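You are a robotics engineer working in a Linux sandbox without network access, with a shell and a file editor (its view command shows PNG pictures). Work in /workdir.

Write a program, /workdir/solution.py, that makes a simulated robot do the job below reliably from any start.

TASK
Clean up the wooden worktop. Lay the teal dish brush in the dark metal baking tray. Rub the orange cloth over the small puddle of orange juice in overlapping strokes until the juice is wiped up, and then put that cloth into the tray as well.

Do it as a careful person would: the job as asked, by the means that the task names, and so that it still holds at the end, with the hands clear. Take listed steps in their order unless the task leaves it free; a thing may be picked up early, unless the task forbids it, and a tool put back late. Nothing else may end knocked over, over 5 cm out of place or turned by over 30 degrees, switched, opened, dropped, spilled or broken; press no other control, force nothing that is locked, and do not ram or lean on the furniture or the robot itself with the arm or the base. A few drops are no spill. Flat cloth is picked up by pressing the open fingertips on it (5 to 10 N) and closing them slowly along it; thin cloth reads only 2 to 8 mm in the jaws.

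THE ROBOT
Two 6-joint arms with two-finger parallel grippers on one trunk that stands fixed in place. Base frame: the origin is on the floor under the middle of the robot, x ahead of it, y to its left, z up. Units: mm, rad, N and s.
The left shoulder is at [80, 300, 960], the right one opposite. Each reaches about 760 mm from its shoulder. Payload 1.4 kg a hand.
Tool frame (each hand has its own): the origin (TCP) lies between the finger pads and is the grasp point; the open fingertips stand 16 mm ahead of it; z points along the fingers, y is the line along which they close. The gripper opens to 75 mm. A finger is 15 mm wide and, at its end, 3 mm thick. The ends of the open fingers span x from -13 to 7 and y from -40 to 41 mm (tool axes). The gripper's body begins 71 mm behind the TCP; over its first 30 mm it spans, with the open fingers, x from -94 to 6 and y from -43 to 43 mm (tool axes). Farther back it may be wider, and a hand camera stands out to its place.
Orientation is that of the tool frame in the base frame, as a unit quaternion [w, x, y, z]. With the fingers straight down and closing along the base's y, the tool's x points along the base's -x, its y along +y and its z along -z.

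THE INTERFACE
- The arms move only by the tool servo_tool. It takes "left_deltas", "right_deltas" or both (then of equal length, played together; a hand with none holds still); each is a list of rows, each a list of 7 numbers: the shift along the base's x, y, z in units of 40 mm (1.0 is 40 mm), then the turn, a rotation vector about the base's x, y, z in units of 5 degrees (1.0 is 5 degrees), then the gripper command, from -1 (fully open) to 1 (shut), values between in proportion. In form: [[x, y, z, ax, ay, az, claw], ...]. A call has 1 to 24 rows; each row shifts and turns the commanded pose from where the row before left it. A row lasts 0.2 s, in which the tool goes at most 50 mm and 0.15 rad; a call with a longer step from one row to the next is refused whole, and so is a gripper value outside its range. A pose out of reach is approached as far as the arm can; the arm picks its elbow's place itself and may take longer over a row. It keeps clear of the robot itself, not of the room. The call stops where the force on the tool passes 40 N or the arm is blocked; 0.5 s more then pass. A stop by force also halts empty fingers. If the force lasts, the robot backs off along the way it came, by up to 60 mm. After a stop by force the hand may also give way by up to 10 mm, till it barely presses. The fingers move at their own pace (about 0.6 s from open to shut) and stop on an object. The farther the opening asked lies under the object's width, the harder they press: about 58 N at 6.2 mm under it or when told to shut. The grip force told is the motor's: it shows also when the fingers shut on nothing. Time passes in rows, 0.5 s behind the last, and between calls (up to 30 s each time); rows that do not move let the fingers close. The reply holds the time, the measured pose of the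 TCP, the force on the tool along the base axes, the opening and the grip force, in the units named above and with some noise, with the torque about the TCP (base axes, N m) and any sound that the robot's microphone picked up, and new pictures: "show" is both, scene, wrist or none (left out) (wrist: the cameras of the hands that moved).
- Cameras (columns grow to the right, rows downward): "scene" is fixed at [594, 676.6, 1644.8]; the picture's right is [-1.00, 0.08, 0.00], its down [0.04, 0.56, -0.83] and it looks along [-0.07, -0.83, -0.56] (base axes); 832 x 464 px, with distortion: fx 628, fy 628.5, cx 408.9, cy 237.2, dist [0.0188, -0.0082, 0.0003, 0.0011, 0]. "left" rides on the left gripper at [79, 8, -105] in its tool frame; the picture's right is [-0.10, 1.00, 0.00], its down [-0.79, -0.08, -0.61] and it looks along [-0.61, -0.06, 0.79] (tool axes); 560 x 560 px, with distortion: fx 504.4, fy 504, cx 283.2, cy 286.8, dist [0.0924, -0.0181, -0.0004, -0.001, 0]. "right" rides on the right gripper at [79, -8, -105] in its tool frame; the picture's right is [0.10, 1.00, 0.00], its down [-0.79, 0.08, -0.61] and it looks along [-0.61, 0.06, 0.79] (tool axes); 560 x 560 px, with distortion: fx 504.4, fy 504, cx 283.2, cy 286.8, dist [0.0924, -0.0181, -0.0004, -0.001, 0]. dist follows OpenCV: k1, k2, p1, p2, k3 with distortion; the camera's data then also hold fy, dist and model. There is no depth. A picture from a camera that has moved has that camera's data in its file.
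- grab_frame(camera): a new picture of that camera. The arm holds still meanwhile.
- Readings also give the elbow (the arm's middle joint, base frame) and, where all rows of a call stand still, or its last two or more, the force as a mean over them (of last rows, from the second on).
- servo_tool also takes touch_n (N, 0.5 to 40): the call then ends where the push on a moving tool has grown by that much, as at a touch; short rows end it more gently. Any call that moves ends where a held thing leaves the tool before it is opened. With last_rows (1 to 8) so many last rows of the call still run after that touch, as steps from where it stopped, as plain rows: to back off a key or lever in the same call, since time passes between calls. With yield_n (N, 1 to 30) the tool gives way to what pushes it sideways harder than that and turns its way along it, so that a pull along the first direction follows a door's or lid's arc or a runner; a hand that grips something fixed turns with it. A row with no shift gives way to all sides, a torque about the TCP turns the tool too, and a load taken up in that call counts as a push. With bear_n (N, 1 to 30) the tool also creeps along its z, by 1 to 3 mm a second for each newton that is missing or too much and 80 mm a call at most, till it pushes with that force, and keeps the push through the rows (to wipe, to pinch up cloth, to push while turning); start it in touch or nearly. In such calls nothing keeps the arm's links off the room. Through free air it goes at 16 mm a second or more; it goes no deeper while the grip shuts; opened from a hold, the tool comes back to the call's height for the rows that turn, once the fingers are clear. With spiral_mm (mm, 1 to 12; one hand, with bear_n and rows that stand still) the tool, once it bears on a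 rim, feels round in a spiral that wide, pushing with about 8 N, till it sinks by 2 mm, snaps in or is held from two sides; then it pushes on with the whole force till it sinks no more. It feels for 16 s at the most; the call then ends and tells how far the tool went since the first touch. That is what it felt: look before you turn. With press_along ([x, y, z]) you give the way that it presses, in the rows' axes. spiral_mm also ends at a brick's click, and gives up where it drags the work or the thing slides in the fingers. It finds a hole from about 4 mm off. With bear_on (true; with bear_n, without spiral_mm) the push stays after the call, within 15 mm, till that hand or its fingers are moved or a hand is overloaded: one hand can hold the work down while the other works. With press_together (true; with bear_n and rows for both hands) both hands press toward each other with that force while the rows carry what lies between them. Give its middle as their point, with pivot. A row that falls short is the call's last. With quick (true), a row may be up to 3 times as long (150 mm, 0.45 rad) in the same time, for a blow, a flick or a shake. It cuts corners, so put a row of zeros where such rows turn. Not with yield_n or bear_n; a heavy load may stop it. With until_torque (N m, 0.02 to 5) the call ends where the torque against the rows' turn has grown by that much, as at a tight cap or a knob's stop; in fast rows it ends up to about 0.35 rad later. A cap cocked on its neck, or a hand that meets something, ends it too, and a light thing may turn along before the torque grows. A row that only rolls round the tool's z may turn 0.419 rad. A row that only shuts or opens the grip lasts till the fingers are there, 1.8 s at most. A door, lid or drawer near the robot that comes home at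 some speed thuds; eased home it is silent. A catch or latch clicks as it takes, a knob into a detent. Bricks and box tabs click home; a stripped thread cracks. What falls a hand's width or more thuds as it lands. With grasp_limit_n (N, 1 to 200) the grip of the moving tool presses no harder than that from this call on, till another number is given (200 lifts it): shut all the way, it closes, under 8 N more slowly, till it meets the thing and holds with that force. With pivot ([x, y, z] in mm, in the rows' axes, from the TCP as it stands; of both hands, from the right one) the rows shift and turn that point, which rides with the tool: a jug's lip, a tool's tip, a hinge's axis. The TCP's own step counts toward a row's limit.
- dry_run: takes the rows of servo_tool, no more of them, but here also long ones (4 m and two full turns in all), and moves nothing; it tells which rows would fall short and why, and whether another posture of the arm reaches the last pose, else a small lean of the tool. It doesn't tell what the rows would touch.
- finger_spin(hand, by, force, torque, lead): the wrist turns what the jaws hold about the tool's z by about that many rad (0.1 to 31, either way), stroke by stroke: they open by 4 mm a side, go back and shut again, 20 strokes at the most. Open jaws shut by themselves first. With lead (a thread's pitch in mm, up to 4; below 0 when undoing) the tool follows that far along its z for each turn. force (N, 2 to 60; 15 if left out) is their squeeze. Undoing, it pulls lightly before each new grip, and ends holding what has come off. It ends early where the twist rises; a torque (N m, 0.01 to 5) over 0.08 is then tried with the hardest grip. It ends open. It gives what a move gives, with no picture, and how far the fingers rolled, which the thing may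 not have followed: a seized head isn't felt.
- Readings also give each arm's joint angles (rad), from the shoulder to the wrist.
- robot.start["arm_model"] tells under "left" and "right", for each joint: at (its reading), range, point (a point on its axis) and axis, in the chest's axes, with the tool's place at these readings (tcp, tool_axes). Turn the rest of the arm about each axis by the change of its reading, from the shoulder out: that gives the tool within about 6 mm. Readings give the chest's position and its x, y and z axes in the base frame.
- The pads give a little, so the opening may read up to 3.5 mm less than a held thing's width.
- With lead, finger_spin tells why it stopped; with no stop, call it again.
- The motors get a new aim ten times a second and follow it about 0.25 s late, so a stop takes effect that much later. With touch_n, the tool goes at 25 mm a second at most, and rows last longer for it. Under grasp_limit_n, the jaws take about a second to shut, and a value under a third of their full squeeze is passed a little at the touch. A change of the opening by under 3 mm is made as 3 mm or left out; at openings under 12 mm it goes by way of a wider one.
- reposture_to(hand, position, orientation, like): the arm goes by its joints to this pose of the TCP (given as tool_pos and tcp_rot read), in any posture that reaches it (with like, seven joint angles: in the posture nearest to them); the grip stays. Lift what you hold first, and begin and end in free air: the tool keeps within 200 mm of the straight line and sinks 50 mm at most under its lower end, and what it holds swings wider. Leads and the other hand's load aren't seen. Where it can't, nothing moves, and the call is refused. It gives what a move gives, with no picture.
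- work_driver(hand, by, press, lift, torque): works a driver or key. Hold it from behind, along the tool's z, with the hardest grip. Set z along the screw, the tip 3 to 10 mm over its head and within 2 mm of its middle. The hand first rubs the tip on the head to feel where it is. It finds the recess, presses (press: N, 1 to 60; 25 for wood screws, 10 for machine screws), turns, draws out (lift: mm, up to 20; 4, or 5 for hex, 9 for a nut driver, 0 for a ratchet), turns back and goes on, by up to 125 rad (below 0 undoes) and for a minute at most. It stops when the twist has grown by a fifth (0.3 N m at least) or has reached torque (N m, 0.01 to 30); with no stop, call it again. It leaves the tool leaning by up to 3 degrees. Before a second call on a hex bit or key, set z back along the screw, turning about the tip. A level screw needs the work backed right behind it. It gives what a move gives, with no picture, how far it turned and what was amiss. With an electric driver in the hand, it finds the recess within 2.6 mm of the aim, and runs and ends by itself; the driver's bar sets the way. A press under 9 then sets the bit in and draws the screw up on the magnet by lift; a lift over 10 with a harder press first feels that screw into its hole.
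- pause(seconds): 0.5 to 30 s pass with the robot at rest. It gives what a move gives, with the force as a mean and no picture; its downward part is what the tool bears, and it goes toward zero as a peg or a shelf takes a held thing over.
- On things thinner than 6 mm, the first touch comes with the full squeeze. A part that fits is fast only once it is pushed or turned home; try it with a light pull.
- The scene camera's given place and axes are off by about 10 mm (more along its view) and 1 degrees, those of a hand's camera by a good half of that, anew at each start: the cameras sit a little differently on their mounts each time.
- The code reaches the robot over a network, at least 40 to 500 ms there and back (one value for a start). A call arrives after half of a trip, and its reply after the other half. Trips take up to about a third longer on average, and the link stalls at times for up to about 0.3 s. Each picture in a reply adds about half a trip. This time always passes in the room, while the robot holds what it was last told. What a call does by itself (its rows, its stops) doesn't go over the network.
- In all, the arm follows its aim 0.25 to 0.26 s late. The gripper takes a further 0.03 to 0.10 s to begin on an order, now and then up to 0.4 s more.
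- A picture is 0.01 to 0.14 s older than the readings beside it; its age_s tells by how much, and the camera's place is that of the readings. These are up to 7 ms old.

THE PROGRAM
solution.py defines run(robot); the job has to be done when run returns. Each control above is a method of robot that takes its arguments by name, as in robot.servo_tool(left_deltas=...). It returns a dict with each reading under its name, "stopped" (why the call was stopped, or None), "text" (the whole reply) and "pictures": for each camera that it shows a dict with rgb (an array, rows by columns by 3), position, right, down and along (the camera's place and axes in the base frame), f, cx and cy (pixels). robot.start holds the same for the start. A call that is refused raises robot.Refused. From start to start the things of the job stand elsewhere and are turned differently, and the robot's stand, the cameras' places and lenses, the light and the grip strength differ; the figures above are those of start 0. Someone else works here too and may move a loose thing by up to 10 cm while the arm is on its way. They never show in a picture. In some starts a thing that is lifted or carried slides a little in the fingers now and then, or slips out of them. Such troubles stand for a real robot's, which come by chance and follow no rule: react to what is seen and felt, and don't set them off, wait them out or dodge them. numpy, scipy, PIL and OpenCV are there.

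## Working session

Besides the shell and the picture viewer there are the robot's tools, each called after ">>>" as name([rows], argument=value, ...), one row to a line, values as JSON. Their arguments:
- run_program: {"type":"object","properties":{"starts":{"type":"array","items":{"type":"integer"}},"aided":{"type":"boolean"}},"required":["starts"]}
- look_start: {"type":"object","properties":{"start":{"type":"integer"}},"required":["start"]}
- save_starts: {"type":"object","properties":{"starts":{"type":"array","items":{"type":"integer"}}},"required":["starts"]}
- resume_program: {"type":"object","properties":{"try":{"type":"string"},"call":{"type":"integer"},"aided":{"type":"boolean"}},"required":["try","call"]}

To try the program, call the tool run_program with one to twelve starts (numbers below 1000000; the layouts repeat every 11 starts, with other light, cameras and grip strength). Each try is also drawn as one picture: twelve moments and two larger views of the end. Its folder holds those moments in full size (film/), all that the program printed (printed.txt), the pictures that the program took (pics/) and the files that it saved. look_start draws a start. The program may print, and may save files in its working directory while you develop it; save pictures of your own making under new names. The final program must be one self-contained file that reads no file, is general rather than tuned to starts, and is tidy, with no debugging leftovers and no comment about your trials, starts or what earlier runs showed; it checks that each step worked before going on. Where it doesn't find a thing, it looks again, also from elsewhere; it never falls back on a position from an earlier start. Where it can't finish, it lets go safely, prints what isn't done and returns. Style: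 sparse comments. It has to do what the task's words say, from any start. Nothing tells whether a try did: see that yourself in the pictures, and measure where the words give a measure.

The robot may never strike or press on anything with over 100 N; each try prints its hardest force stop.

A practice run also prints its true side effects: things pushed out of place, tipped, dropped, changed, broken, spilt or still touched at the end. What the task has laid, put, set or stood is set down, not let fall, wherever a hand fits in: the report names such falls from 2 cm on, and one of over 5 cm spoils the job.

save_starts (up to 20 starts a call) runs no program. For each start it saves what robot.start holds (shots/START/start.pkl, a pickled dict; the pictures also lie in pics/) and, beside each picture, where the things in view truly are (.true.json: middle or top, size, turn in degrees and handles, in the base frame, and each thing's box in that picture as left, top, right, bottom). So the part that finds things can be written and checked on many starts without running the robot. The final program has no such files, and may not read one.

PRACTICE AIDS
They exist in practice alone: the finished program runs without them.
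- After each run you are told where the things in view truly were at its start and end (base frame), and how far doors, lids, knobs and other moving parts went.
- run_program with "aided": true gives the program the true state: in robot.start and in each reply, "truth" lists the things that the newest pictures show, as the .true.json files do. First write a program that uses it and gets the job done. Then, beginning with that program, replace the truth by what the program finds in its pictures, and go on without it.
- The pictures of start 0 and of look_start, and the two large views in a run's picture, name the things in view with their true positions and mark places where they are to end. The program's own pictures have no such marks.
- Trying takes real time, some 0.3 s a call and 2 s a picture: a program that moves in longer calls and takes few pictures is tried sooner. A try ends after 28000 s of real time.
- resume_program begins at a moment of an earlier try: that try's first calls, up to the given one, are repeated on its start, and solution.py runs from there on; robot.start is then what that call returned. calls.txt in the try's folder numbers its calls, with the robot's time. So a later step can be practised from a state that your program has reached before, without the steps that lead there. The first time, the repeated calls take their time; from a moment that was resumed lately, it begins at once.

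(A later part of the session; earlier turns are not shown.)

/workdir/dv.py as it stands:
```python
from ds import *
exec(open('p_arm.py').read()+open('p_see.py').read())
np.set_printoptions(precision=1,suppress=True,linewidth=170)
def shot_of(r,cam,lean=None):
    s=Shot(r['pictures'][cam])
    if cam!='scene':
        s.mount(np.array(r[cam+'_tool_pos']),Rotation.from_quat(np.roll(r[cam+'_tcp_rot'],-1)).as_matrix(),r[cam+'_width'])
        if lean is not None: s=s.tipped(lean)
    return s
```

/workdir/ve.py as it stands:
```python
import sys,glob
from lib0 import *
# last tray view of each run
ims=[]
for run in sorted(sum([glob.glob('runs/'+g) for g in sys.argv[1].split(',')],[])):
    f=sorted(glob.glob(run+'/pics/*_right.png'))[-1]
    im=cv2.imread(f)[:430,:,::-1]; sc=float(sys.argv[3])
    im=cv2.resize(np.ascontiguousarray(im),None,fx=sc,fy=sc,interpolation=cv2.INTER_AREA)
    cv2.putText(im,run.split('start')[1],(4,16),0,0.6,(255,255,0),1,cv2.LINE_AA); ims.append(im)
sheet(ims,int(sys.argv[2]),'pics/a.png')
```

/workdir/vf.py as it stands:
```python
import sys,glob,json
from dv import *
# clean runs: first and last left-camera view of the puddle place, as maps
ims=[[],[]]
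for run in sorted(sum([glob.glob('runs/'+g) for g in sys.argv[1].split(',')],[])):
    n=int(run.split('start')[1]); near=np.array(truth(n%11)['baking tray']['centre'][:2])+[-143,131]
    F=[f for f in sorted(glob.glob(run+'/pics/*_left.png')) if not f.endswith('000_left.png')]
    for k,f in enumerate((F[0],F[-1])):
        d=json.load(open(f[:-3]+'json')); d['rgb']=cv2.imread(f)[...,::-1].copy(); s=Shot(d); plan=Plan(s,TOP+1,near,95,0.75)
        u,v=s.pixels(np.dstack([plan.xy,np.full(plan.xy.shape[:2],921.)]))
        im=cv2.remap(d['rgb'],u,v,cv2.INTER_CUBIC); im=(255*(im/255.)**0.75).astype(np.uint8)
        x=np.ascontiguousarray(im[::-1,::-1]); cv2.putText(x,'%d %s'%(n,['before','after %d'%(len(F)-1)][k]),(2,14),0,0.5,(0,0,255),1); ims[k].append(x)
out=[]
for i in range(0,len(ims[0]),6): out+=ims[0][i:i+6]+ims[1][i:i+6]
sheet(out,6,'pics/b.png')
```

View /workdir/pics/b.png

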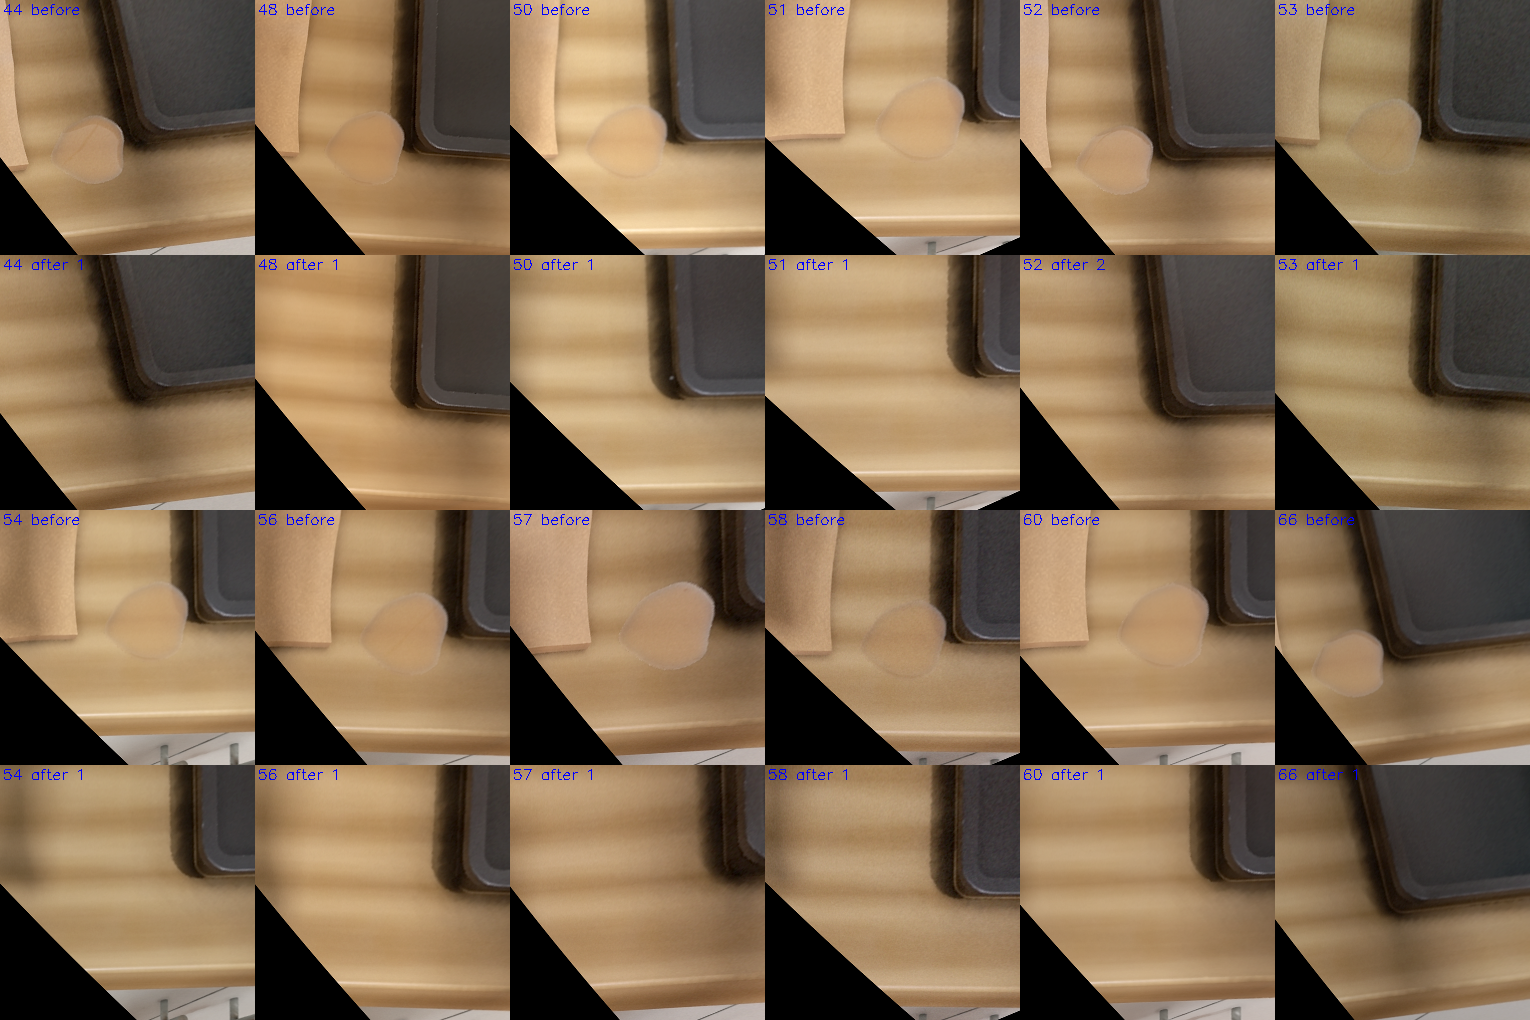

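View /workdir/pics/a.png

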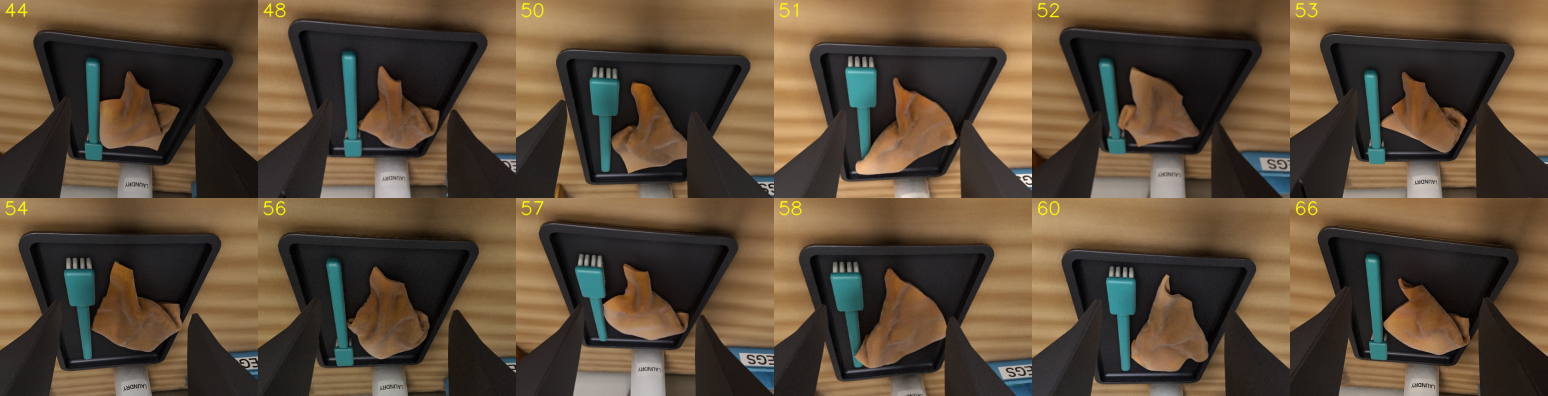

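>>> run_program(starts=[1001,2345,7777,31415,52008,99991,123456,271828,400003,654321,777001,918273])

```text
start 1001: the program ran to its end; ended at 150 s after 91 calls; force stops 0; side effects: none; picture: runs/021_start1001/film.png
truly, at the start (base frame, mm): dish brush middle [598.0, -449.0, 930.0], turned 4.0 degrees; baking tray middle [685.0, -262.0, 930.0], turned -180.0 degrees; orange face cloth middle [628.0, 22.0, 923.0], its own corners [[727.0, -82.0, 923.0], [733.0, 116.0, 923.0], [534.0, 122.0, 923.0], [528.0, -75.0, 923.0]], 100% lying open; blue flannel middle [628.0, -648.0, 923.0], its own corners [[759.0, -765.0, 924.0], [747.0, -526.0, 923.0], [505.0, -536.0, 923.0], [517.0, -775.0, 925.0]], 100% lying open
truly, at the end (base frame, mm): dish brush middle [683.0, -310.0, 934.0], turned 0.0 degrees; baking tray middle [685.0, -262.0, 930.0], turned -180.0 degrees; orange face cloth middle [699.0, -248.0, 938.0], its own corners [[689.0, -258.0, 930.0], [753.0, -237.0, 929.0], [680.0, -247.0, 927.0], [597.0, -291.0, 927.0]], 44% lying open; blue flannel middle [628.0, -648.0, 923.0], its own corners [[759.0, -765.0, 924.0], [747.0, -526.0, 923.0], [505.0, -536.0, 923.0], [517.0, -775.0, 925.0]], 100% lying open
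truly, parts that move: lantern crank turns from 0 (shut) to 360 (open) degrees: -0 at the start, -0 to -0 on the way, -0 at the end; lantern button slides from 0 (shut) to 2 (open) mm: -0 at the start, -0 to -0 on the way, -0 at the end; right laundry cupboard door turns from 0 (shut) to 100 (open) degrees: 0 at the start, 0 to 0 on the way, 0 at the end; bottom counters drawer slides from 0 (shut) to 95 (open) mm: 0 at the start, 0 to 0 on the way, 0 at the end; middle counters drawer slides from 0 (shut) to 95 (open) mm: 0 at the start, 0 to 0 on the way, 0 at the end; bottom pads drawer slides from 0 (shut) to 95 (open) mm: 0 at the start, 0 to 0 on the way, 0 at the end; top counters drawer slides from 0 (shut) to 95 (open) mm: 0 at the start, 0 to 0 on the way, 0 at the end; middle pads drawer slides from 0 (shut) to 95 (open) mm: 0 at the start, 0 to 0 on the way, 0 at the end
Done.

start 2345: the program ran to its end; ended at 178 s after 96 calls; force stops 0; side effects: none; picture: runs/021_start2345/film.png
truly, at the start (base frame, mm): dish brush middle [614.0, -416.0, 930.0], turned 170.0 degrees; baking tray middle [685.0, -262.0, 930.0], turned -180.0 degrees; orange face cloth middle [628.0, 22.0, 923.0], its own corners [[727.0, -82.0, 923.0], [733.0, 116.0, 923.0], [534.0, 122.0, 923.0], [528.0, -75.0, 923.0]], 100% lying open; blue flannel middle [628.0, -648.0, 923.0], its own corners [[759.0, -765.0, 924.0], [747.0, -526.0, 923.0], [505.0, -536.0, 923.0], [517.0, -775.0, 925.0]], 100% lying open
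truly, at the end (base frame, mm): dish brush middle [693.0, -313.0, 934.0], turned -179.0 degrees; baking tray middle [685.0, -262.0, 930.0], turned 180.0 degrees; orange face cloth middle [686.0, -226.0, 937.0], its own corners [[716.0, -287.0, 927.0], [731.0, -220.0, 933.0], [679.0, -255.0, 927.0], [588.0, -284.0, 927.0]], 47% lying open; blue flannel middle [628.0, -648.0, 923.0], its own corners [[759.0, -765.0, 924.0], [747.0, -526.0, 923.0], [505.0, -536.0, 923.0], [517.0, -775.0, 925.0]], 100% lying open
truly, parts that move: lantern crank turns from 0 (shut) to 360 (open) degrees: -0 at the start, -0 to -0 on the way, -0 at the end; bottom counters drawer slides from 0 (shut) to 95 (open) mm: 0 at the start, 0 to 0 on the way, 0 at the end; middle counters drawer slides from 0 (shut) to 95 (open) mm: 0 at the start, 0 to 0 on the way, 0 at the end; bottom pads drawer slides from 0 (shut) to 95 (open) mm: 0 at the start, 0 to 0 on the way, 0 at the end; second green peg jaw turns from 0 (shut) to 15 (open) degrees: -0 at the start, -0 to -0 on the way, -0 at the end; top counters drawer slides from 0 (shut) to 95 (open) mm: 0 at the start, 0 to 0 on the way, 0 at the end; middle pads drawer slides from 0 (shut) to 95 (open) mm: 0 at the start, 0 to 0 on the way, 0 at the end; second blue peg jaw turns from 0 (shut) to 15 (open) degrees: -0 at the start, -0 to -0 on the way, -0 at the end
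Done.

start 7777: the program ran to its end; ended at 148 s after 87 calls; force stops 0; side effects: none; picture: runs/021_start7777/film.png
truly, at the start (base frame, mm): dish brush middle [598.0, -449.0, 930.0], turned 4.0 degrees; baking tray middle [685.0, -262.0, 930.0], turned -180.0 degrees; orange face cloth middle [628.0, 22.0, 923.0], its own corners [[727.0, -82.0, 923.0], [733.0, 116.0, 923.0], [534.0, 122.0, 923.0], [528.0, -75.0, 923.0]], 100% lying open; blue flannel middle [628.0, -648.0, 923.0], its own corners [[759.0, -765.0, 924.0], [747.0, -526.0, 923.0], [505.0, -536.0, 923.0], [517.0, -775.0, 925.0]], 100% lying open
truly, at the end (base frame, mm): dish brush middle [688.0, -320.0, 934.0], turned -1.0 degrees; baking tray middle [685.0, -262.0, 930.0], turned 180.0 degrees; orange face cloth middle [700.0, -232.0, 938.0], its own corners [[751.0, -291.0, 927.0], [743.0, -195.0, 928.0], [728.0, -266.0, 927.0], [590.0, -280.0, 927.0]], 49% lying open; blue flannel middle [628.0, -648.0, 923.0], its own corners [[759.0, -765.0, 924.0], [747.0, -526.0, 923.0], [505.0, -536.0, 923.0], [517.0, -775.0, 925.0]], 100% lying open
truly, parts that move: lantern crank turns from 0 (shut) to 360 (open) degrees: -0 at the start, -0 to -0 on the way, -0 at the end; right laundry cupboard door turns from 0 (shut) to 100 (open) degrees: 0 at the start, 0 to 0 on the way, 0 at the end; bottom counters drawer slides from 0 (shut) to 95 (open) mm: 0 at the start, 0 to 0 on the way, 0 at the end; middle counters drawer slides from 0 (shut) to 95 (open) mm: 0 at the start, 0 to 0 on the way, 0 at the end; bottom pads drawer slides from 0 (shut) to 95 (open) mm: 0 at the start, 0 to 0 on the way, 0 at the end; second green peg jaw turns from 0 (shut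) to 15 (open) degrees: -0 at the start, -0 to -0 on the way, -0 at the end; top counters drawer slides from 0 (shut) to 95 (open) mm: 0 at the start, 0 to 0 on the way, 0 at the end; middle pads drawer slides from 0 (shut) to 95 (open) mm: 0 at the start, 0 to 0 on the way, 0 at the end
Done.

start 31415: the program ran to its end; ended at 212 s after 106 calls; force stops 0; side effects: none; picture: runs/021_start31415/film.png
truly, at the start (base frame, mm): dish brush middle [560.0, -333.0, 930.0], turned -162.0 degrees; baking tray middle [635.0, -162.0, 930.0], turned -180.0 degrees; orange face cloth middle [578.0, 122.0, 923.0], its own corners [[677.0, 18.0, 923.0], [683.0, 216.0, 923.0], [484.0, 222.0, 923.0], [478.0, 25.0, 923.0]], 100% lying open; blue flannel middle [578.0, -548.0, 923.0], its own corners [[709.0, -665.0, 924.0], [697.0, -426.0, 923.0], [455.0, -436.0, 923.0], [467.0, -675.0, 925.0]], 100% lying open; right laundry cupboard door middle [459.0, -449.0, 511.0], turned to 0.0 degrees (shut 0.0, open 100.0)
truly, at the end (base frame, mm): dish brush middle [636.0, -207.0, 934.0], turned -180.0 degrees; baking tray middle [635.0, -162.0, 930.0], turned 180.0 degrees; orange face cloth middle [646.0, -140.0, 936.0], its own corners [[700.0, -124.0, 927.0], [703.0, -137.0, 929.0], [641.0, -68.0, 927.0], [521.0, -148.0, 929.0]], 48% lying open; blue flannel middle [578.0, -548.0, 923.0], its own corners [[709.0, -665.0, 924.0], [697.0, -426.0, 923.0], [455.0, -436.0, 923.0], [467.0, -675.0, 925.0]], 100% lying open
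truly, parts that move: right laundry cupboard door turns from 0 (shut) to 100 (open) degrees: 0 at the start, 0 to 0 on the way, 0 at the end; bottom counters drawer slides from 0 (shut) to 95 (open) mm: 0 at the start, 0 to 0 on the way, 0 at the end; middle counters drawer slides from 0 (shut) to 95 (open) mm: 0 at the start, 0 to 0 on the way, 0 at the end; second green peg jaw turns from 0 (shut) to 15 (open) degrees: -0 at the start, -0 to -0 on the way, -0 at the end; bottom pads drawer slides from 0 (shut) to 95 (open) mm: 0 at the start, 0 to 0 on the way, 0 at the end; top counters drawer slides from 0 (shut) to 95 (open) mm: 0 at the start, 0 to 0 on the way, 0 at the end; top pads drawer slides from 0 (shut) to 95 (open) mm: 0 at the start, 0 to 0 on the way, 0 at the end; middle pads drawer slides from 0 (shut) to 95 (open) mm: 0 at the start, 0 to 0 on the way, 0 at the end
Done.

start 52008: the program ran to its end; ended at 157 s after 87 calls; force stops 0; side effects: none; picture: runs/021_start52008/film.png
truly, at the start (base frame, mm): dish brush middle [598.0, -449.0, 930.0], turned 4.0 degrees; baking tray middle [685.0, -262.0, 930.0], turned -180.0 degrees; orange face cloth middle [628.0, 22.0, 923.0], its own corners [[727.0, -82.0, 923.0], [733.0, 116.0, 923.0], [534.0, 122.0, 923.0], [528.0, -75.0, 923.0]], 100% lying open; blue flannel middle [628.0, -648.0, 923.0], its own corners [[759.0, -765.0, 924.0], [747.0, -526.0, 923.0], [505.0, -536.0, 923.0], [517.0, -775.0, 925.0]], 100% lying open
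truly, at the end (base frame, mm): dish brush middle [684.0, -320.0, 934.0], turned -1.0 degrees; baking tray middle [685.0, -262.0, 930.0], turned 180.0 degrees; orange face cloth middle [688.0, -261.0, 940.0], its own corners [[713.0, -336.0, 927.0], [732.0, -183.0, 934.0], [734.0, -261.0, 928.0], [586.0, -300.0, 937.0]], 38% lying open; blue flannel middle [628.0, -648.0, 923.0], its own corners [[759.0, -765.0, 924.0], [747.0, -526.0, 923.0], [505.0, -536.0, 923.0], [517.0, -775.0, 925.0]], 100% lying open
truly, parts that move: right laundry cupboard door turns from 0 (shut) to 100 (open) degrees: 0 at the start, 0 to 0 on the way, 0 at the end; bottom counters drawer slides from 0 (shut) to 95 (open) mm: 0 at the start, 0 to 0 on the way, 0 at the end; second yellow peg jaw turns from 0 (shut) to 15 (open) degrees: -0 at the start, -0 to -0 on the way, -0 at the end; middle counters drawer slides from 0 (shut) to 95 (open) mm: 0 at the start, 0 to 0 on the way, 0 at the end; second green peg jaw turns from 0 (shut) to 15 (open) degrees: -0 at the start, -0 to -0 on the way, -0 at the end; top counters drawer slides from 0 (shut) to 95 (open) mm: 0 at the start, 0 to 0 on the way, 0 at the end; top pads drawer slides from 0 (shut) to 95 (open) mm: 0 at the start, 0 to 0 on the way, 0 at the end; middle pads drawer slides from 0 (shut) to 95 (open) mm: 0 at the start, 0 to 0 on the way, 0 at the end
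Done.

start 99991: the program ran to its end; ended at 152 s after 91 calls; force stops 0; side effects: none; picture: runs/021_start99991/film.png
truly, at the start (base frame, mm): dish brush middle [613.0, -376.0, 930.0], turned -14.0 degrees; baking tray middle [635.0, -212.0, 930.0], turned -180.0 degrees; orange face cloth middle [578.0, 72.0, 923.0], its own corners [[677.0, -32.0, 923.0], [683.0, 166.0, 923.0], [484.0, 172.0, 923.0], [478.0, -25.0, 923.0]], 100% lying open; blue flannel middle [578.0, -598.0, 923.0], its own corners [[709.0, -715.0, 924.0], [697.0, -476.0, 923.0], [455.0, -486.0, 923.0], [467.0, -725.0, 925.0]], 100% lying open
truly, at the end (base frame, mm): dish brush middle [634.0, -278.0, 934.0], turned 0.0 degrees; baking tray middle [635.0, -213.0, 930.0], turned -180.0 degrees; orange face cloth middle [633.0, -221.0, 940.0], its own corners [[636.0, -247.0, 930.0], [693.0, -136.0, 929.0], [629.0, -239.0, 929.0], [534.0, -245.0, 943.0]], 40% lying open; blue flannel middle [578.0, -598.0, 923.0], its own corners [[709.0, -715.0, 924.0], [697.0, -476.0, 923.0], [455.0, -486.0, 923.0], [467.0, -725.0, 925.0]], 100% lying open
truly, parts that move: lantern crank turns from 0 (shut) to 360 (open) degrees: -0 at the start, -0 to -0 on the way, -0 at the end; bottom counters drawer slides from 0 (shut) to 95 (open) mm: 0 at the start, 0 to 0 on the way, 0 at the end; middle counters drawer slides from 0 (shut) to 95 (open) mm: 0 at the start, 0 to 0 on the way, 0 at the end; second green peg jaw turns from 0 (shut) to 15 (open) degrees: -0 at the start, -0 to -0 on the way, -0 at the end; bottom pads drawer slides from 0 (shut) to 95 (open) mm: 0 at the start, 0 to 0 on the way, 0 at the end; top counters drawer slides from 0 (shut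) to 95 (open) mm: 0 at the start, 0 to 0 on the way, 0 at the end; top pads drawer slides from 0 (shut) to 95 (open) mm: 0 at the start, 0 to 0 on the way, 0 at the end; middle pads drawer slides from 0 (shut) to 95 (open) mm: 0 at the start, 0 to 0 on the way, 0 at the end
Done.

start 123456: the program ran to its end; ended at 158 s after 94 calls; force stops 0; side effects: none; picture: runs/021_start123456/film.png
truly, at the start (base frame, mm): dish brush middle [546.0, -343.0, 930.0], turned 159.0 degrees; baking tray middle [635.0, -162.0, 930.0], turned -180.0 degrees; orange face cloth middle [578.0, 122.0, 923.0], its own corners [[677.0, 18.0, 923.0], [683.0, 216.0, 923.0], [484.0, 222.0, 923.0], [478.0, 25.0, 923.0]], 100% lying open; blue flannel middle [578.0, -548.0, 923.0], its own corners [[709.0, -665.0, 924.0], [697.0, -426.0, 923.0], [455.0, -436.0, 923.0], [467.0, -675.0, 925.0]], 100% lying open; right laundry cupboard door middle [459.0, -449.0, 511.0], turned to 0.0 degrees (shut 0.0, open 100.0)
truly, at the end (base frame, mm): dish brush middle [625.0, -214.0, 934.0], turned 180.0 degrees; baking tray middle [635.0, -162.0, 930.0], turned 180.0 degrees; orange face cloth middle [643.0, -149.0, 937.0], its own corners [[669.0, -140.0, 928.0], [706.0, -133.0, 927.0], [597.0, -89.0, 927.0], [566.0, -183.0, 928.0]], 51% lying open; blue flannel middle [578.0, -548.0, 923.0], its own corners [[709.0, -665.0, 924.0], [697.0, -426.0, 923.0], [455.0, -436.0, 923.0], [467.0, -675.0, 925.0]], 100% lying open
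truly, parts that move: right laundry cupboard door turns from 0 (shut) to 100 (open) degrees: 0 at the start, 0 to 0 on the way, 0 at the end; lantern crank turns from 0 (shut) to 360 (open) degrees: -0 at the start, -0 to -0 on the way, -0 at the end; lantern button slides from 0 (shut) to 2 (open) mm: -0 at the start, -0 to -0 on the way, -0 at the end; bottom counters drawer slides from 0 (shut) to 95 (open) mm: 0 at the start, 0 to 0 on the way, 0 at the end; middle counters drawer slides from 0 (shut) to 95 (open) mm: 0 at the start, 0 to 0 on the way, 0 at the end; bottom pads drawer slides from 0 (shut) to 95 (open) mm: 0 at the start, 0 to 0 on the way, 0 at the end; second green peg jaw turns from 0 (shut) to 15 (open) degrees: -0 at the start, -0 to -0 on the way, -0 at the end; top counters drawer slides from 0 (shut) to 95 (open) mm: 0 at the start, 0 to 0 on the way, 0 at the end
Done.

start 271828: the program ran to its end; ended at 231 s after 101 calls; force stops 0; side effects: none; picture: runs/021_start271828/film.png
truly, at the start (base frame, mm): dish brush middle [560.0, -368.0, 930.0], turned -180.0 degrees; baking tray middle [635.0, -162.0, 930.0], turned -180.0 degrees; orange face cloth middle [578.0, 122.0, 923.0], its own corners [[677.0, 18.0, 923.0], [683.0, 216.0, 923.0], [484.0, 222.0, 923.0], [478.0, 25.0, 923.0]], 100% lying open; blue flannel middle [578.0, -548.0, 923.0], its own corners [[709.0, -665.0, 924.0], [697.0, -426.0, 923.0], [455.0, -436.0, 923.0], [467.0, -675.0, 925.0]], 100% lying open; green rechargeable cell middle [630.0, -800.0, 944.0], turned 90.0 degrees; right laundry cupboard door middle [459.0, -449.0, 511.0], turned to 0.0 degrees (shut 0.0, open 100.0)
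truly, at the end (base frame, mm): dish brush middle [619.0, -221.0, 934.0], turned 179.0 degrees; baking tray middle [635.0, -162.0, 930.0], turned 180.0 degrees; orange face cloth middle [630.0, -157.0, 938.0], its own corners [[619.0, -161.0, 927.0], [703.0, -151.0, 927.0], [621.0, -135.0, 931.0], [535.0, -203.0, 927.0]], 52% lying open; blue flannel middle [578.0, -548.0, 923.0], its own corners [[709.0, -665.0, 924.0], [697.0, -426.0, 923.0], [455.0, -436.0, 923.0], [467.0, -675.0, 925.0]], 100% lying open
truly, parts that move: right laundry cupboard door turns from 0 (shut) to 100 (open) degrees: 0 at the start, 0 to 0 on the way, 0 at the end; lantern crank turns from 0 (shut) to 360 (open) degrees: -0 at the start, -0 to -0 on the way, -0 at the end; lantern button slides from 0 (shut) to 2 (open) mm: -0 at the start, -0 to -0 on the way, -0 at the end; bottom counters drawer slides from 0 (shut) to 95 (open) mm: 0 at the start, 0 to 0 on the way, 0 at the end; second yellow peg jaw turns from 0 (shut) to 15 (open) degrees: -0 at the start, -0 to -0 on the way, -0 at the end; middle counters drawer slides from 0 (shut) to 95 (open) mm: 0 at the start, 0 to 0 on the way, 0 at the end; second green peg jaw turns from 0 (shut) to 15 (open) degrees: -0 at the start, -0 to -0 on the way, -0 at the end; second blue peg jaw turns from 0 (shut) to 15 (open) degrees: -0 at the start, -0 to -0 on the way, -0 at the end
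Done.

start 400003: the program ran to its end; ended at 144 s after 88 calls; force stops 0; side effects: none; picture: runs/021_start400003/film.png
truly, at the start (base frame, mm): dish brush middle [560.0, -333.0, 930.0], turned -162.0 degrees; baking tray middle [635.0, -162.0, 930.0], turned -180.0 degrees; orange face cloth middle [578.0, 122.0, 923.0], its own corners [[677.0, 18.0, 923.0], [683.0, 216.0, 923.0], [484.0, 222.0, 923.0], [478.0, 25.0, 923.0]], 100% lying open; blue flannel middle [578.0, -548.0, 923.0], its own corners [[709.0, -665.0, 924.0], [697.0, -426.0, 923.0], [455.0, -436.0, 923.0], [467.0, -675.0, 925.0]], 100% lying open; right laundry cupboard door middle [459.0, -449.0, 511.0], turned to 0.0 degrees (shut 0.0, open 100.0)
truly, at the end (base frame, mm): dish brush middle [631.0, -217.0, 934.0], turned 180.0 degrees; baking tray middle [635.0, -162.0, 930.0], turned 180.0 degrees; orange face cloth middle [641.0, -141.0, 938.0], its own corners [[643.0, -190.0, 928.0], [696.0, -133.0, 932.0], [648.0, -135.0, 927.0], [525.0, -186.0, 940.0]], 42% lying open; blue flannel middle [578.0, -548.0, 923.0], its own corners [[709.0, -665.0, 924.0], [697.0, -426.0, 923.0], [455.0, -436.0, 923.0], [467.0, -675.0, 925.0]], 100% lying open
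truly, parts that move: right laundry cupboard door turns from 0 (shut) to 100 (open) degrees: 0 at the start, 0 to 0 on the way, 0 at the end; bottom counters drawer slides from 0 (shut) to 95 (open) mm: 0 at the start, 0 to 0 on the way, 0 at the end; red peg jaw turns from 0 (shut) to 15 (open) degrees: -0 at the start, -0 to -0 on the way, -0 at the end; middle counters drawer slides from 0 (shut) to 95 (open) mm: 0 at the start, 0 to 0 on the way, 0 at the end; second yellow peg jaw turns from 0 (shut) to 15 (open) degrees: -0 at the start, -0 to -0 on the way, -0 at the end; second green peg jaw turns from 0 (shut) to 15 (open) degrees: -0 at the start, -0 to -0 on the way, -0 at the end; yellow peg jaw turns from 0 (shut) to 15 (open) degrees: -0 at the start, -0 to -0 on the way, -0 at the end; second blue peg jaw turns from 0 (shut) to 15 (open) degrees: -0 at the start, -0 to -0 on the way, -0 at the end
Done.

start 654321: the program ran to its end; ended at 201 s after 124 calls; force stops 0; side effects: none; picture: runs/021_start654321/film.png
truly, at the start (base frame, mm): dish brush middle [589.0, -465.0, 930.0], turned 3.0 degrees; baking tray middle [685.0, -262.0, 930.0], turned -180.0 degrees; orange face cloth middle [628.0, 22.0, 923.0], its own corners [[727.0, -82.0, 923.0], [733.0, 116.0, 923.0], [534.0, 122.0, 923.0], [528.0, -75.0, 923.0]], 100% lying open; blue flannel middle [628.0, -648.0, 923.0], its own corners [[759.0, -765.0, 924.0], [747.0, -526.0, 923.0], [505.0, -536.0, 923.0], [517.0, -775.0, 925.0]], 100% lying open
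truly, at the end (base frame, mm): dish brush middle [697.0, -323.0, 934.0], turned -1.0 degrees; baking tray middle [685.0, -262.0, 930.0], turned -180.0 degrees; orange face cloth middle [699.0, -232.0, 942.0], its own corners [[710.0, -296.0, 927.0], [749.0, -258.0, 926.0], [674.0, -259.0, 927.0], [595.0, -281.0, 927.0]], 37% lying open; blue flannel middle [628.0, -648.0, 923.0], its own corners [[759.0, -765.0, 924.0], [747.0, -526.0, 923.0], [505.0, -536.0, 923.0], [517.0, -775.0, 925.0]], 100% lying open
truly, parts that move: lantern crank turns from 0 (shut) to 360 (open) degrees: -0 at the start, -0 to -0 on the way, -0 at the end; right laundry cupboard door turns from 0 (shut) to 100 (open) degrees: 0 at the start, 0 to 0 on the way, 0 at the end; bottom counters drawer slides from 0 (shut) to 95 (open) mm: 0 at the start, 0 to 0 on the way, 0 at the end; middle counters drawer slides from 0 (shut) to 95 (open) mm: 0 at the start, 0 to 0 on the way, 0 at the end; bottom pads drawer slides from 0 (shut) to 95 (open) mm: 0 at the start, 0 to 0 on the way, 0 at the end; second green peg jaw turns from 0 (shut) to 15 (open) degrees: -0 at the start, -0 to -0 on the way, -0 at the end; second blue peg jaw turns from 0 (shut) to 15 (open) degrees: -0 at the start, -0 to -0 on the way, -0 at the end; top counters drawer slides from 0 (shut) to 95 (open) mm: 0 at the start, 0 to 0 on the way, 0 at the end
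stow_brush: stopped in row 4 (right hand): the held thing left the tool; the commanded pose is now the measured one
Done.

start 777001: the program ran to its end; ended at 143 s after 88 calls; force stops 0; side effects: none; picture: runs/021_start777001/film.png
truly, at the start (base frame, mm): dish brush middle [548.0, -376.0, 930.0], turned -170.0 degrees; baking tray middle [635.0, -212.0, 930.0], turned -180.0 degrees; orange face cloth middle [578.0, 72.0, 923.0], its own corners [[677.0, -32.0, 923.0], [683.0, 166.0, 923.0], [484.0, 172.0, 923.0], [478.0, -25.0, 923.0]], 100% lying open; blue flannel middle [578.0, -598.0, 923.0], its own corners [[709.0, -715.0, 924.0], [697.0, -476.0, 923.0], [455.0, -486.0, 923.0], [467.0, -725.0, 925.0]], 100% lying open; right laundry cupboard door middle [459.0, -499.0, 511.0], turned to 0.0 degrees (shut 0.0, open 100.0)
truly, at the end (base frame, mm): dish brush middle [623.0, -256.0, 934.0], turned -180.0 degrees; baking tray middle [635.0, -212.0, 930.0], turned -180.0 degrees; orange face cloth middle [641.0, -197.0, 937.0], its own corners [[720.0, -201.0, 927.0], [751.0, -148.0, 933.0], [643.0, -144.0, 932.0], [545.0, -214.0, 927.0]], 54% lying open; blue flannel middle [578.0, -598.0, 923.0], its own corners [[709.0, -715.0, 924.0], [697.0, -476.0, 923.0], [455.0, -486.0, 923.0], [467.0, -725.0, 925.0]], 100% lying open
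truly, parts that move: right laundry cupboard door turns from 0 (shut) to 100 (open) degrees: 0 at the start, 0 to 0 on the way, 0 at the end; lantern crank turns from 0 (shut) to 360 (open) degrees: -0 at the start, -0 to -0 on the way, -0 at the end; lantern button slides from 0 (shut) to 2 (open) mm: -0 at the start, -0 to -0 on the way, -0 at the end; bottom counters drawer slides from 0 (shut) to 95 (open) mm: 0 at the start, 0 to 0 on the way, 0 at the end; middle counters drawer slides from 0 (shut) to 95 (open) mm: 0 at the start, 0 to 0 on the way, 0 at the end; bottom pads drawer slides from 0 (shut) to 95 (open) mm: 0 at the start, 0 to 0 on the way, 0 at the end; middle pads drawer slides from 0 (shut) to 95 (open) mm: 0 at the start, 0 to 0 on the way, 0 at the end; top counters drawer slides from 0 (shut) to 95 (open) mm: 0 at the start, 0 to 0 on the way, 0 at the end
Done.

start 918273: the program ran to its end; ended at 147 s after 89 calls; force stops 0; side effects: none; picture: runs/021_start918273/film.png
truly, at the start (base frame, mm): dish brush middle [590.0, -400.0, 930.0], turned 25.0 degrees; baking tray middle [635.0, -212.0, 930.0], turned -180.0 degrees; orange face cloth middle [578.0, 72.0, 923.0], its own corners [[677.0, -32.0, 923.0], [683.0, 166.0, 923.0], [484.0, 172.0, 923.0], [478.0, -25.0, 923.0]], 100% lying open; blue flannel middle [578.0, -598.0, 923.0], its own corners [[709.0, -715.0, 924.0], [697.0, -476.0, 923.0], [455.0, -486.0, 923.0], [467.0, -725.0, 925.0]], 100% lying open
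truly, at the end (base frame, mm): dish brush middle [627.0, -263.0, 934.0], turned 0.0 degrees; baking tray middle [635.0, -212.0, 930.0], turned 180.0 degrees; orange face cloth middle [636.0, -198.0, 939.0], its own corners [[643.0, -253.0, 927.0], [719.0, -143.0, 931.0], [598.0, -217.0, 927.0], [523.0, -216.0, 927.0]], 44% lying open; blue flannel middle [578.0, -598.0, 923.0], its own corners [[709.0, -715.0, 924.0], [697.0, -476.0, 923.0], [455.0, -486.0, 923.0], [467.0, -725.0, 925.0]], 100% lying open
truly, parts that move: lantern crank turns from 0 (shut) to 360 (open) degrees: -0 at the start, -0 to -0 on the way, -0 at the end; lantern button slides from 0 (shut) to 2 (open) mm: -0 at the start, -0 to -0 on the way, -0 at the end; right laundry cupboard door turns from 0 (shut) to 100 (open) degrees: 0 at the start, 0 to 0 on the way, 0 at the end; bottom counters drawer slides from 0 (shut) to 95 (open) mm: 0 at the start, 0 to 0 on the way, 0 at the end; second yellow peg jaw turns from 0 (shut) to 15 (open) degrees: -0 at the start, -0 to -0 on the way, -0 at the end; middle counters drawer slides from 0 (shut) to 95 (open) mm: 0 at the start, 0 to 0 on the way, 0 at the end; second green peg jaw turns from 0 (shut) to 15 (open) degrees: -0 at the start, -0 to -0 on the way, -0 at the end; top counters drawer slides from 0 (shut) to 95 (open) mm: 0 at the start, 0 to 0 on the way, 0 at the end
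Done.
```

```bash
cd /workdir && md5sum solution.py && python3 vf.py '021_*' && python3 ve.py '021_*' 6 0.46; ls -la pics/a.png pics/b.png
```

```text
d2344b308aa81c2d05484b12515aadf5  solution.py
-rw-r--r-- 1 agent agent  805594 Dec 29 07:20 pics/a.png
-rw-r--r-- 1 agent agent 1710275 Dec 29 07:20 pics/b.png
```

View /workdir/pics/b.png

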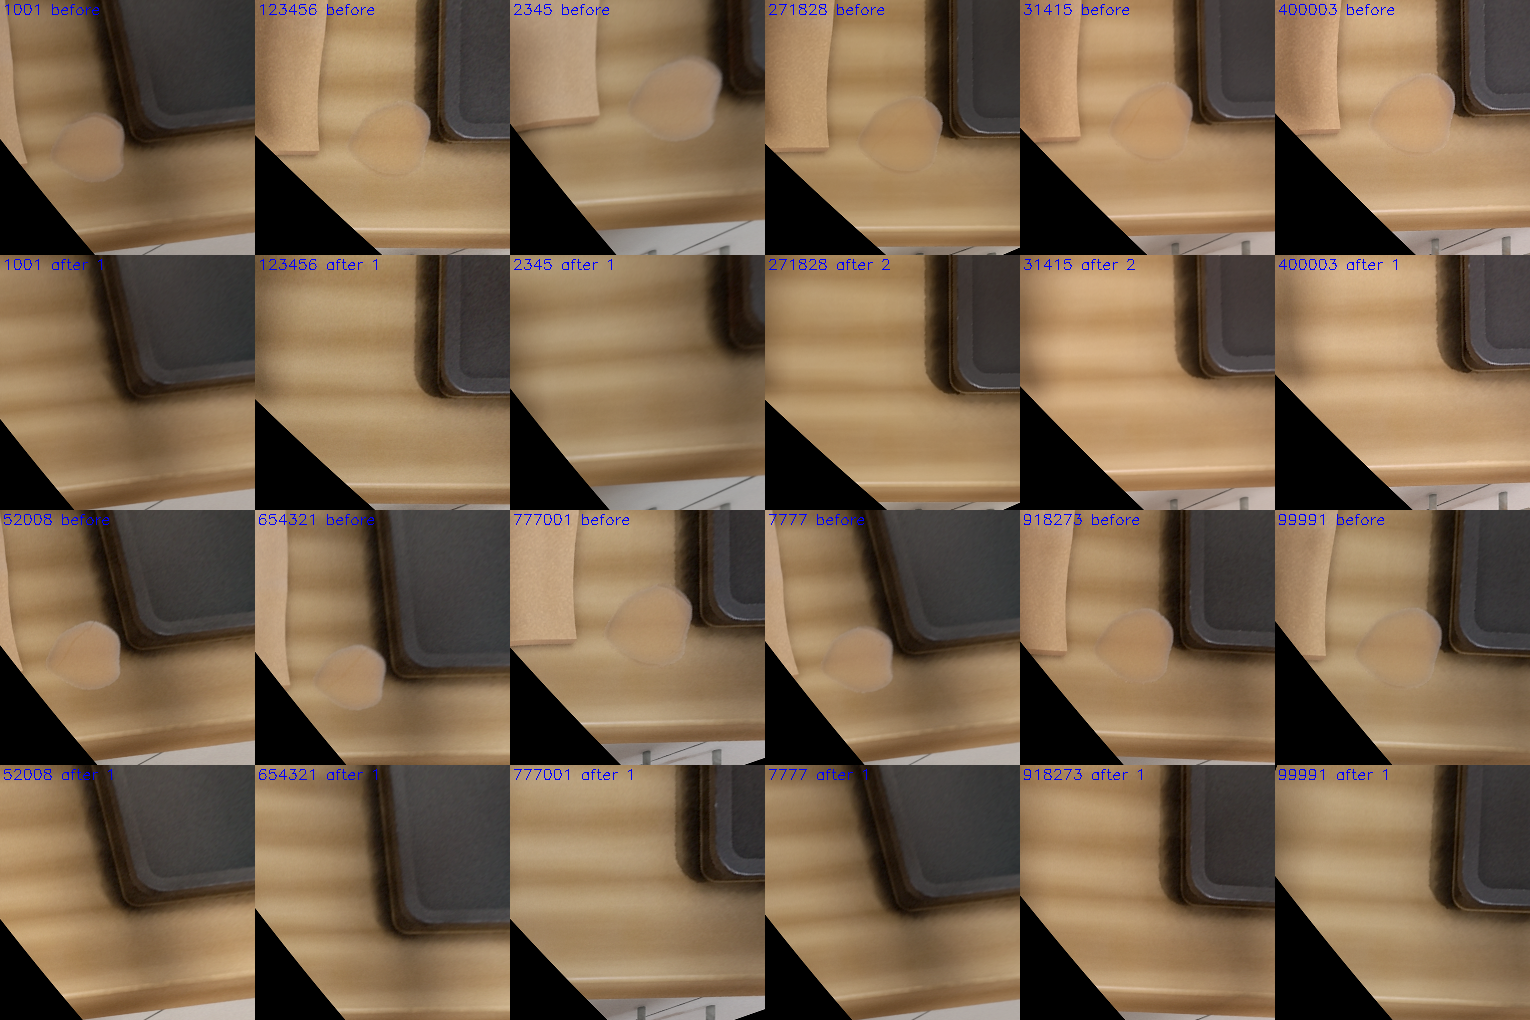

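View /workdir/pics/a.png

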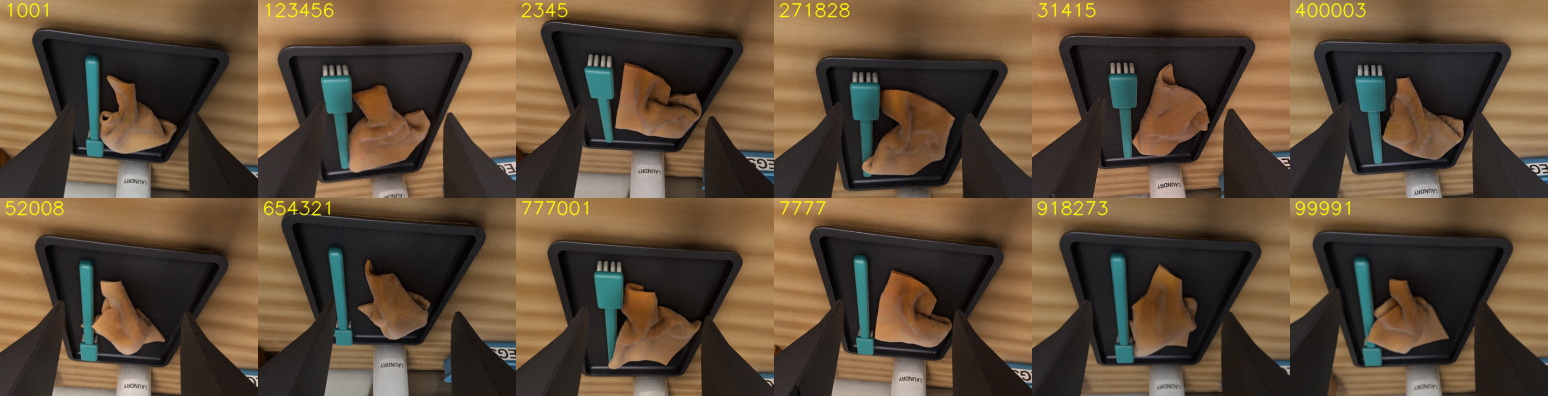

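```bash
cd /workdir && python3 -m py_compile solution.py && echo compiles; grep -nE "open\(|imwrite|imread|pickle|truth|np\.(save|load)|^import|^from" solution.py; echo ---; grep -nE "#" solution.py | head -60; echo ---; wc -l solution.py; md5sum solution.py final_a.py
```

```text
compiles
1:import contextlib
2:import copy
3:import itertools
5:import cv2
6:import numpy as np
7:from scipy import ndimage
8:from scipy.optimize import least_squares, lsq_linear
9:from scipy.spatial.transform import Rotation
---
65:        self.lo[2] = 0.65  # the elbow stays a little bent
104:        self.lean = np.zeros(3)  # how the hand truly leans against its reading, at heading 0
232:        if not self.send(rows + [self.row()]):  # a hand that springs as its load changes ends the call early
459:        if np.sort(self.widths)[-2] < 1.45 * np.median(self.widths):  # upturned bristles hide the head
566:    fringe = 0.006 * ~shrunk(warm, 8)  # the edge of a shadow looks much like a faint rim
---
924 solution.py
d2344b308aa81c2d05484b12515aadf5  solution.py
d2344b308aa81c2d05484b12515aadf5  final_a.py
```

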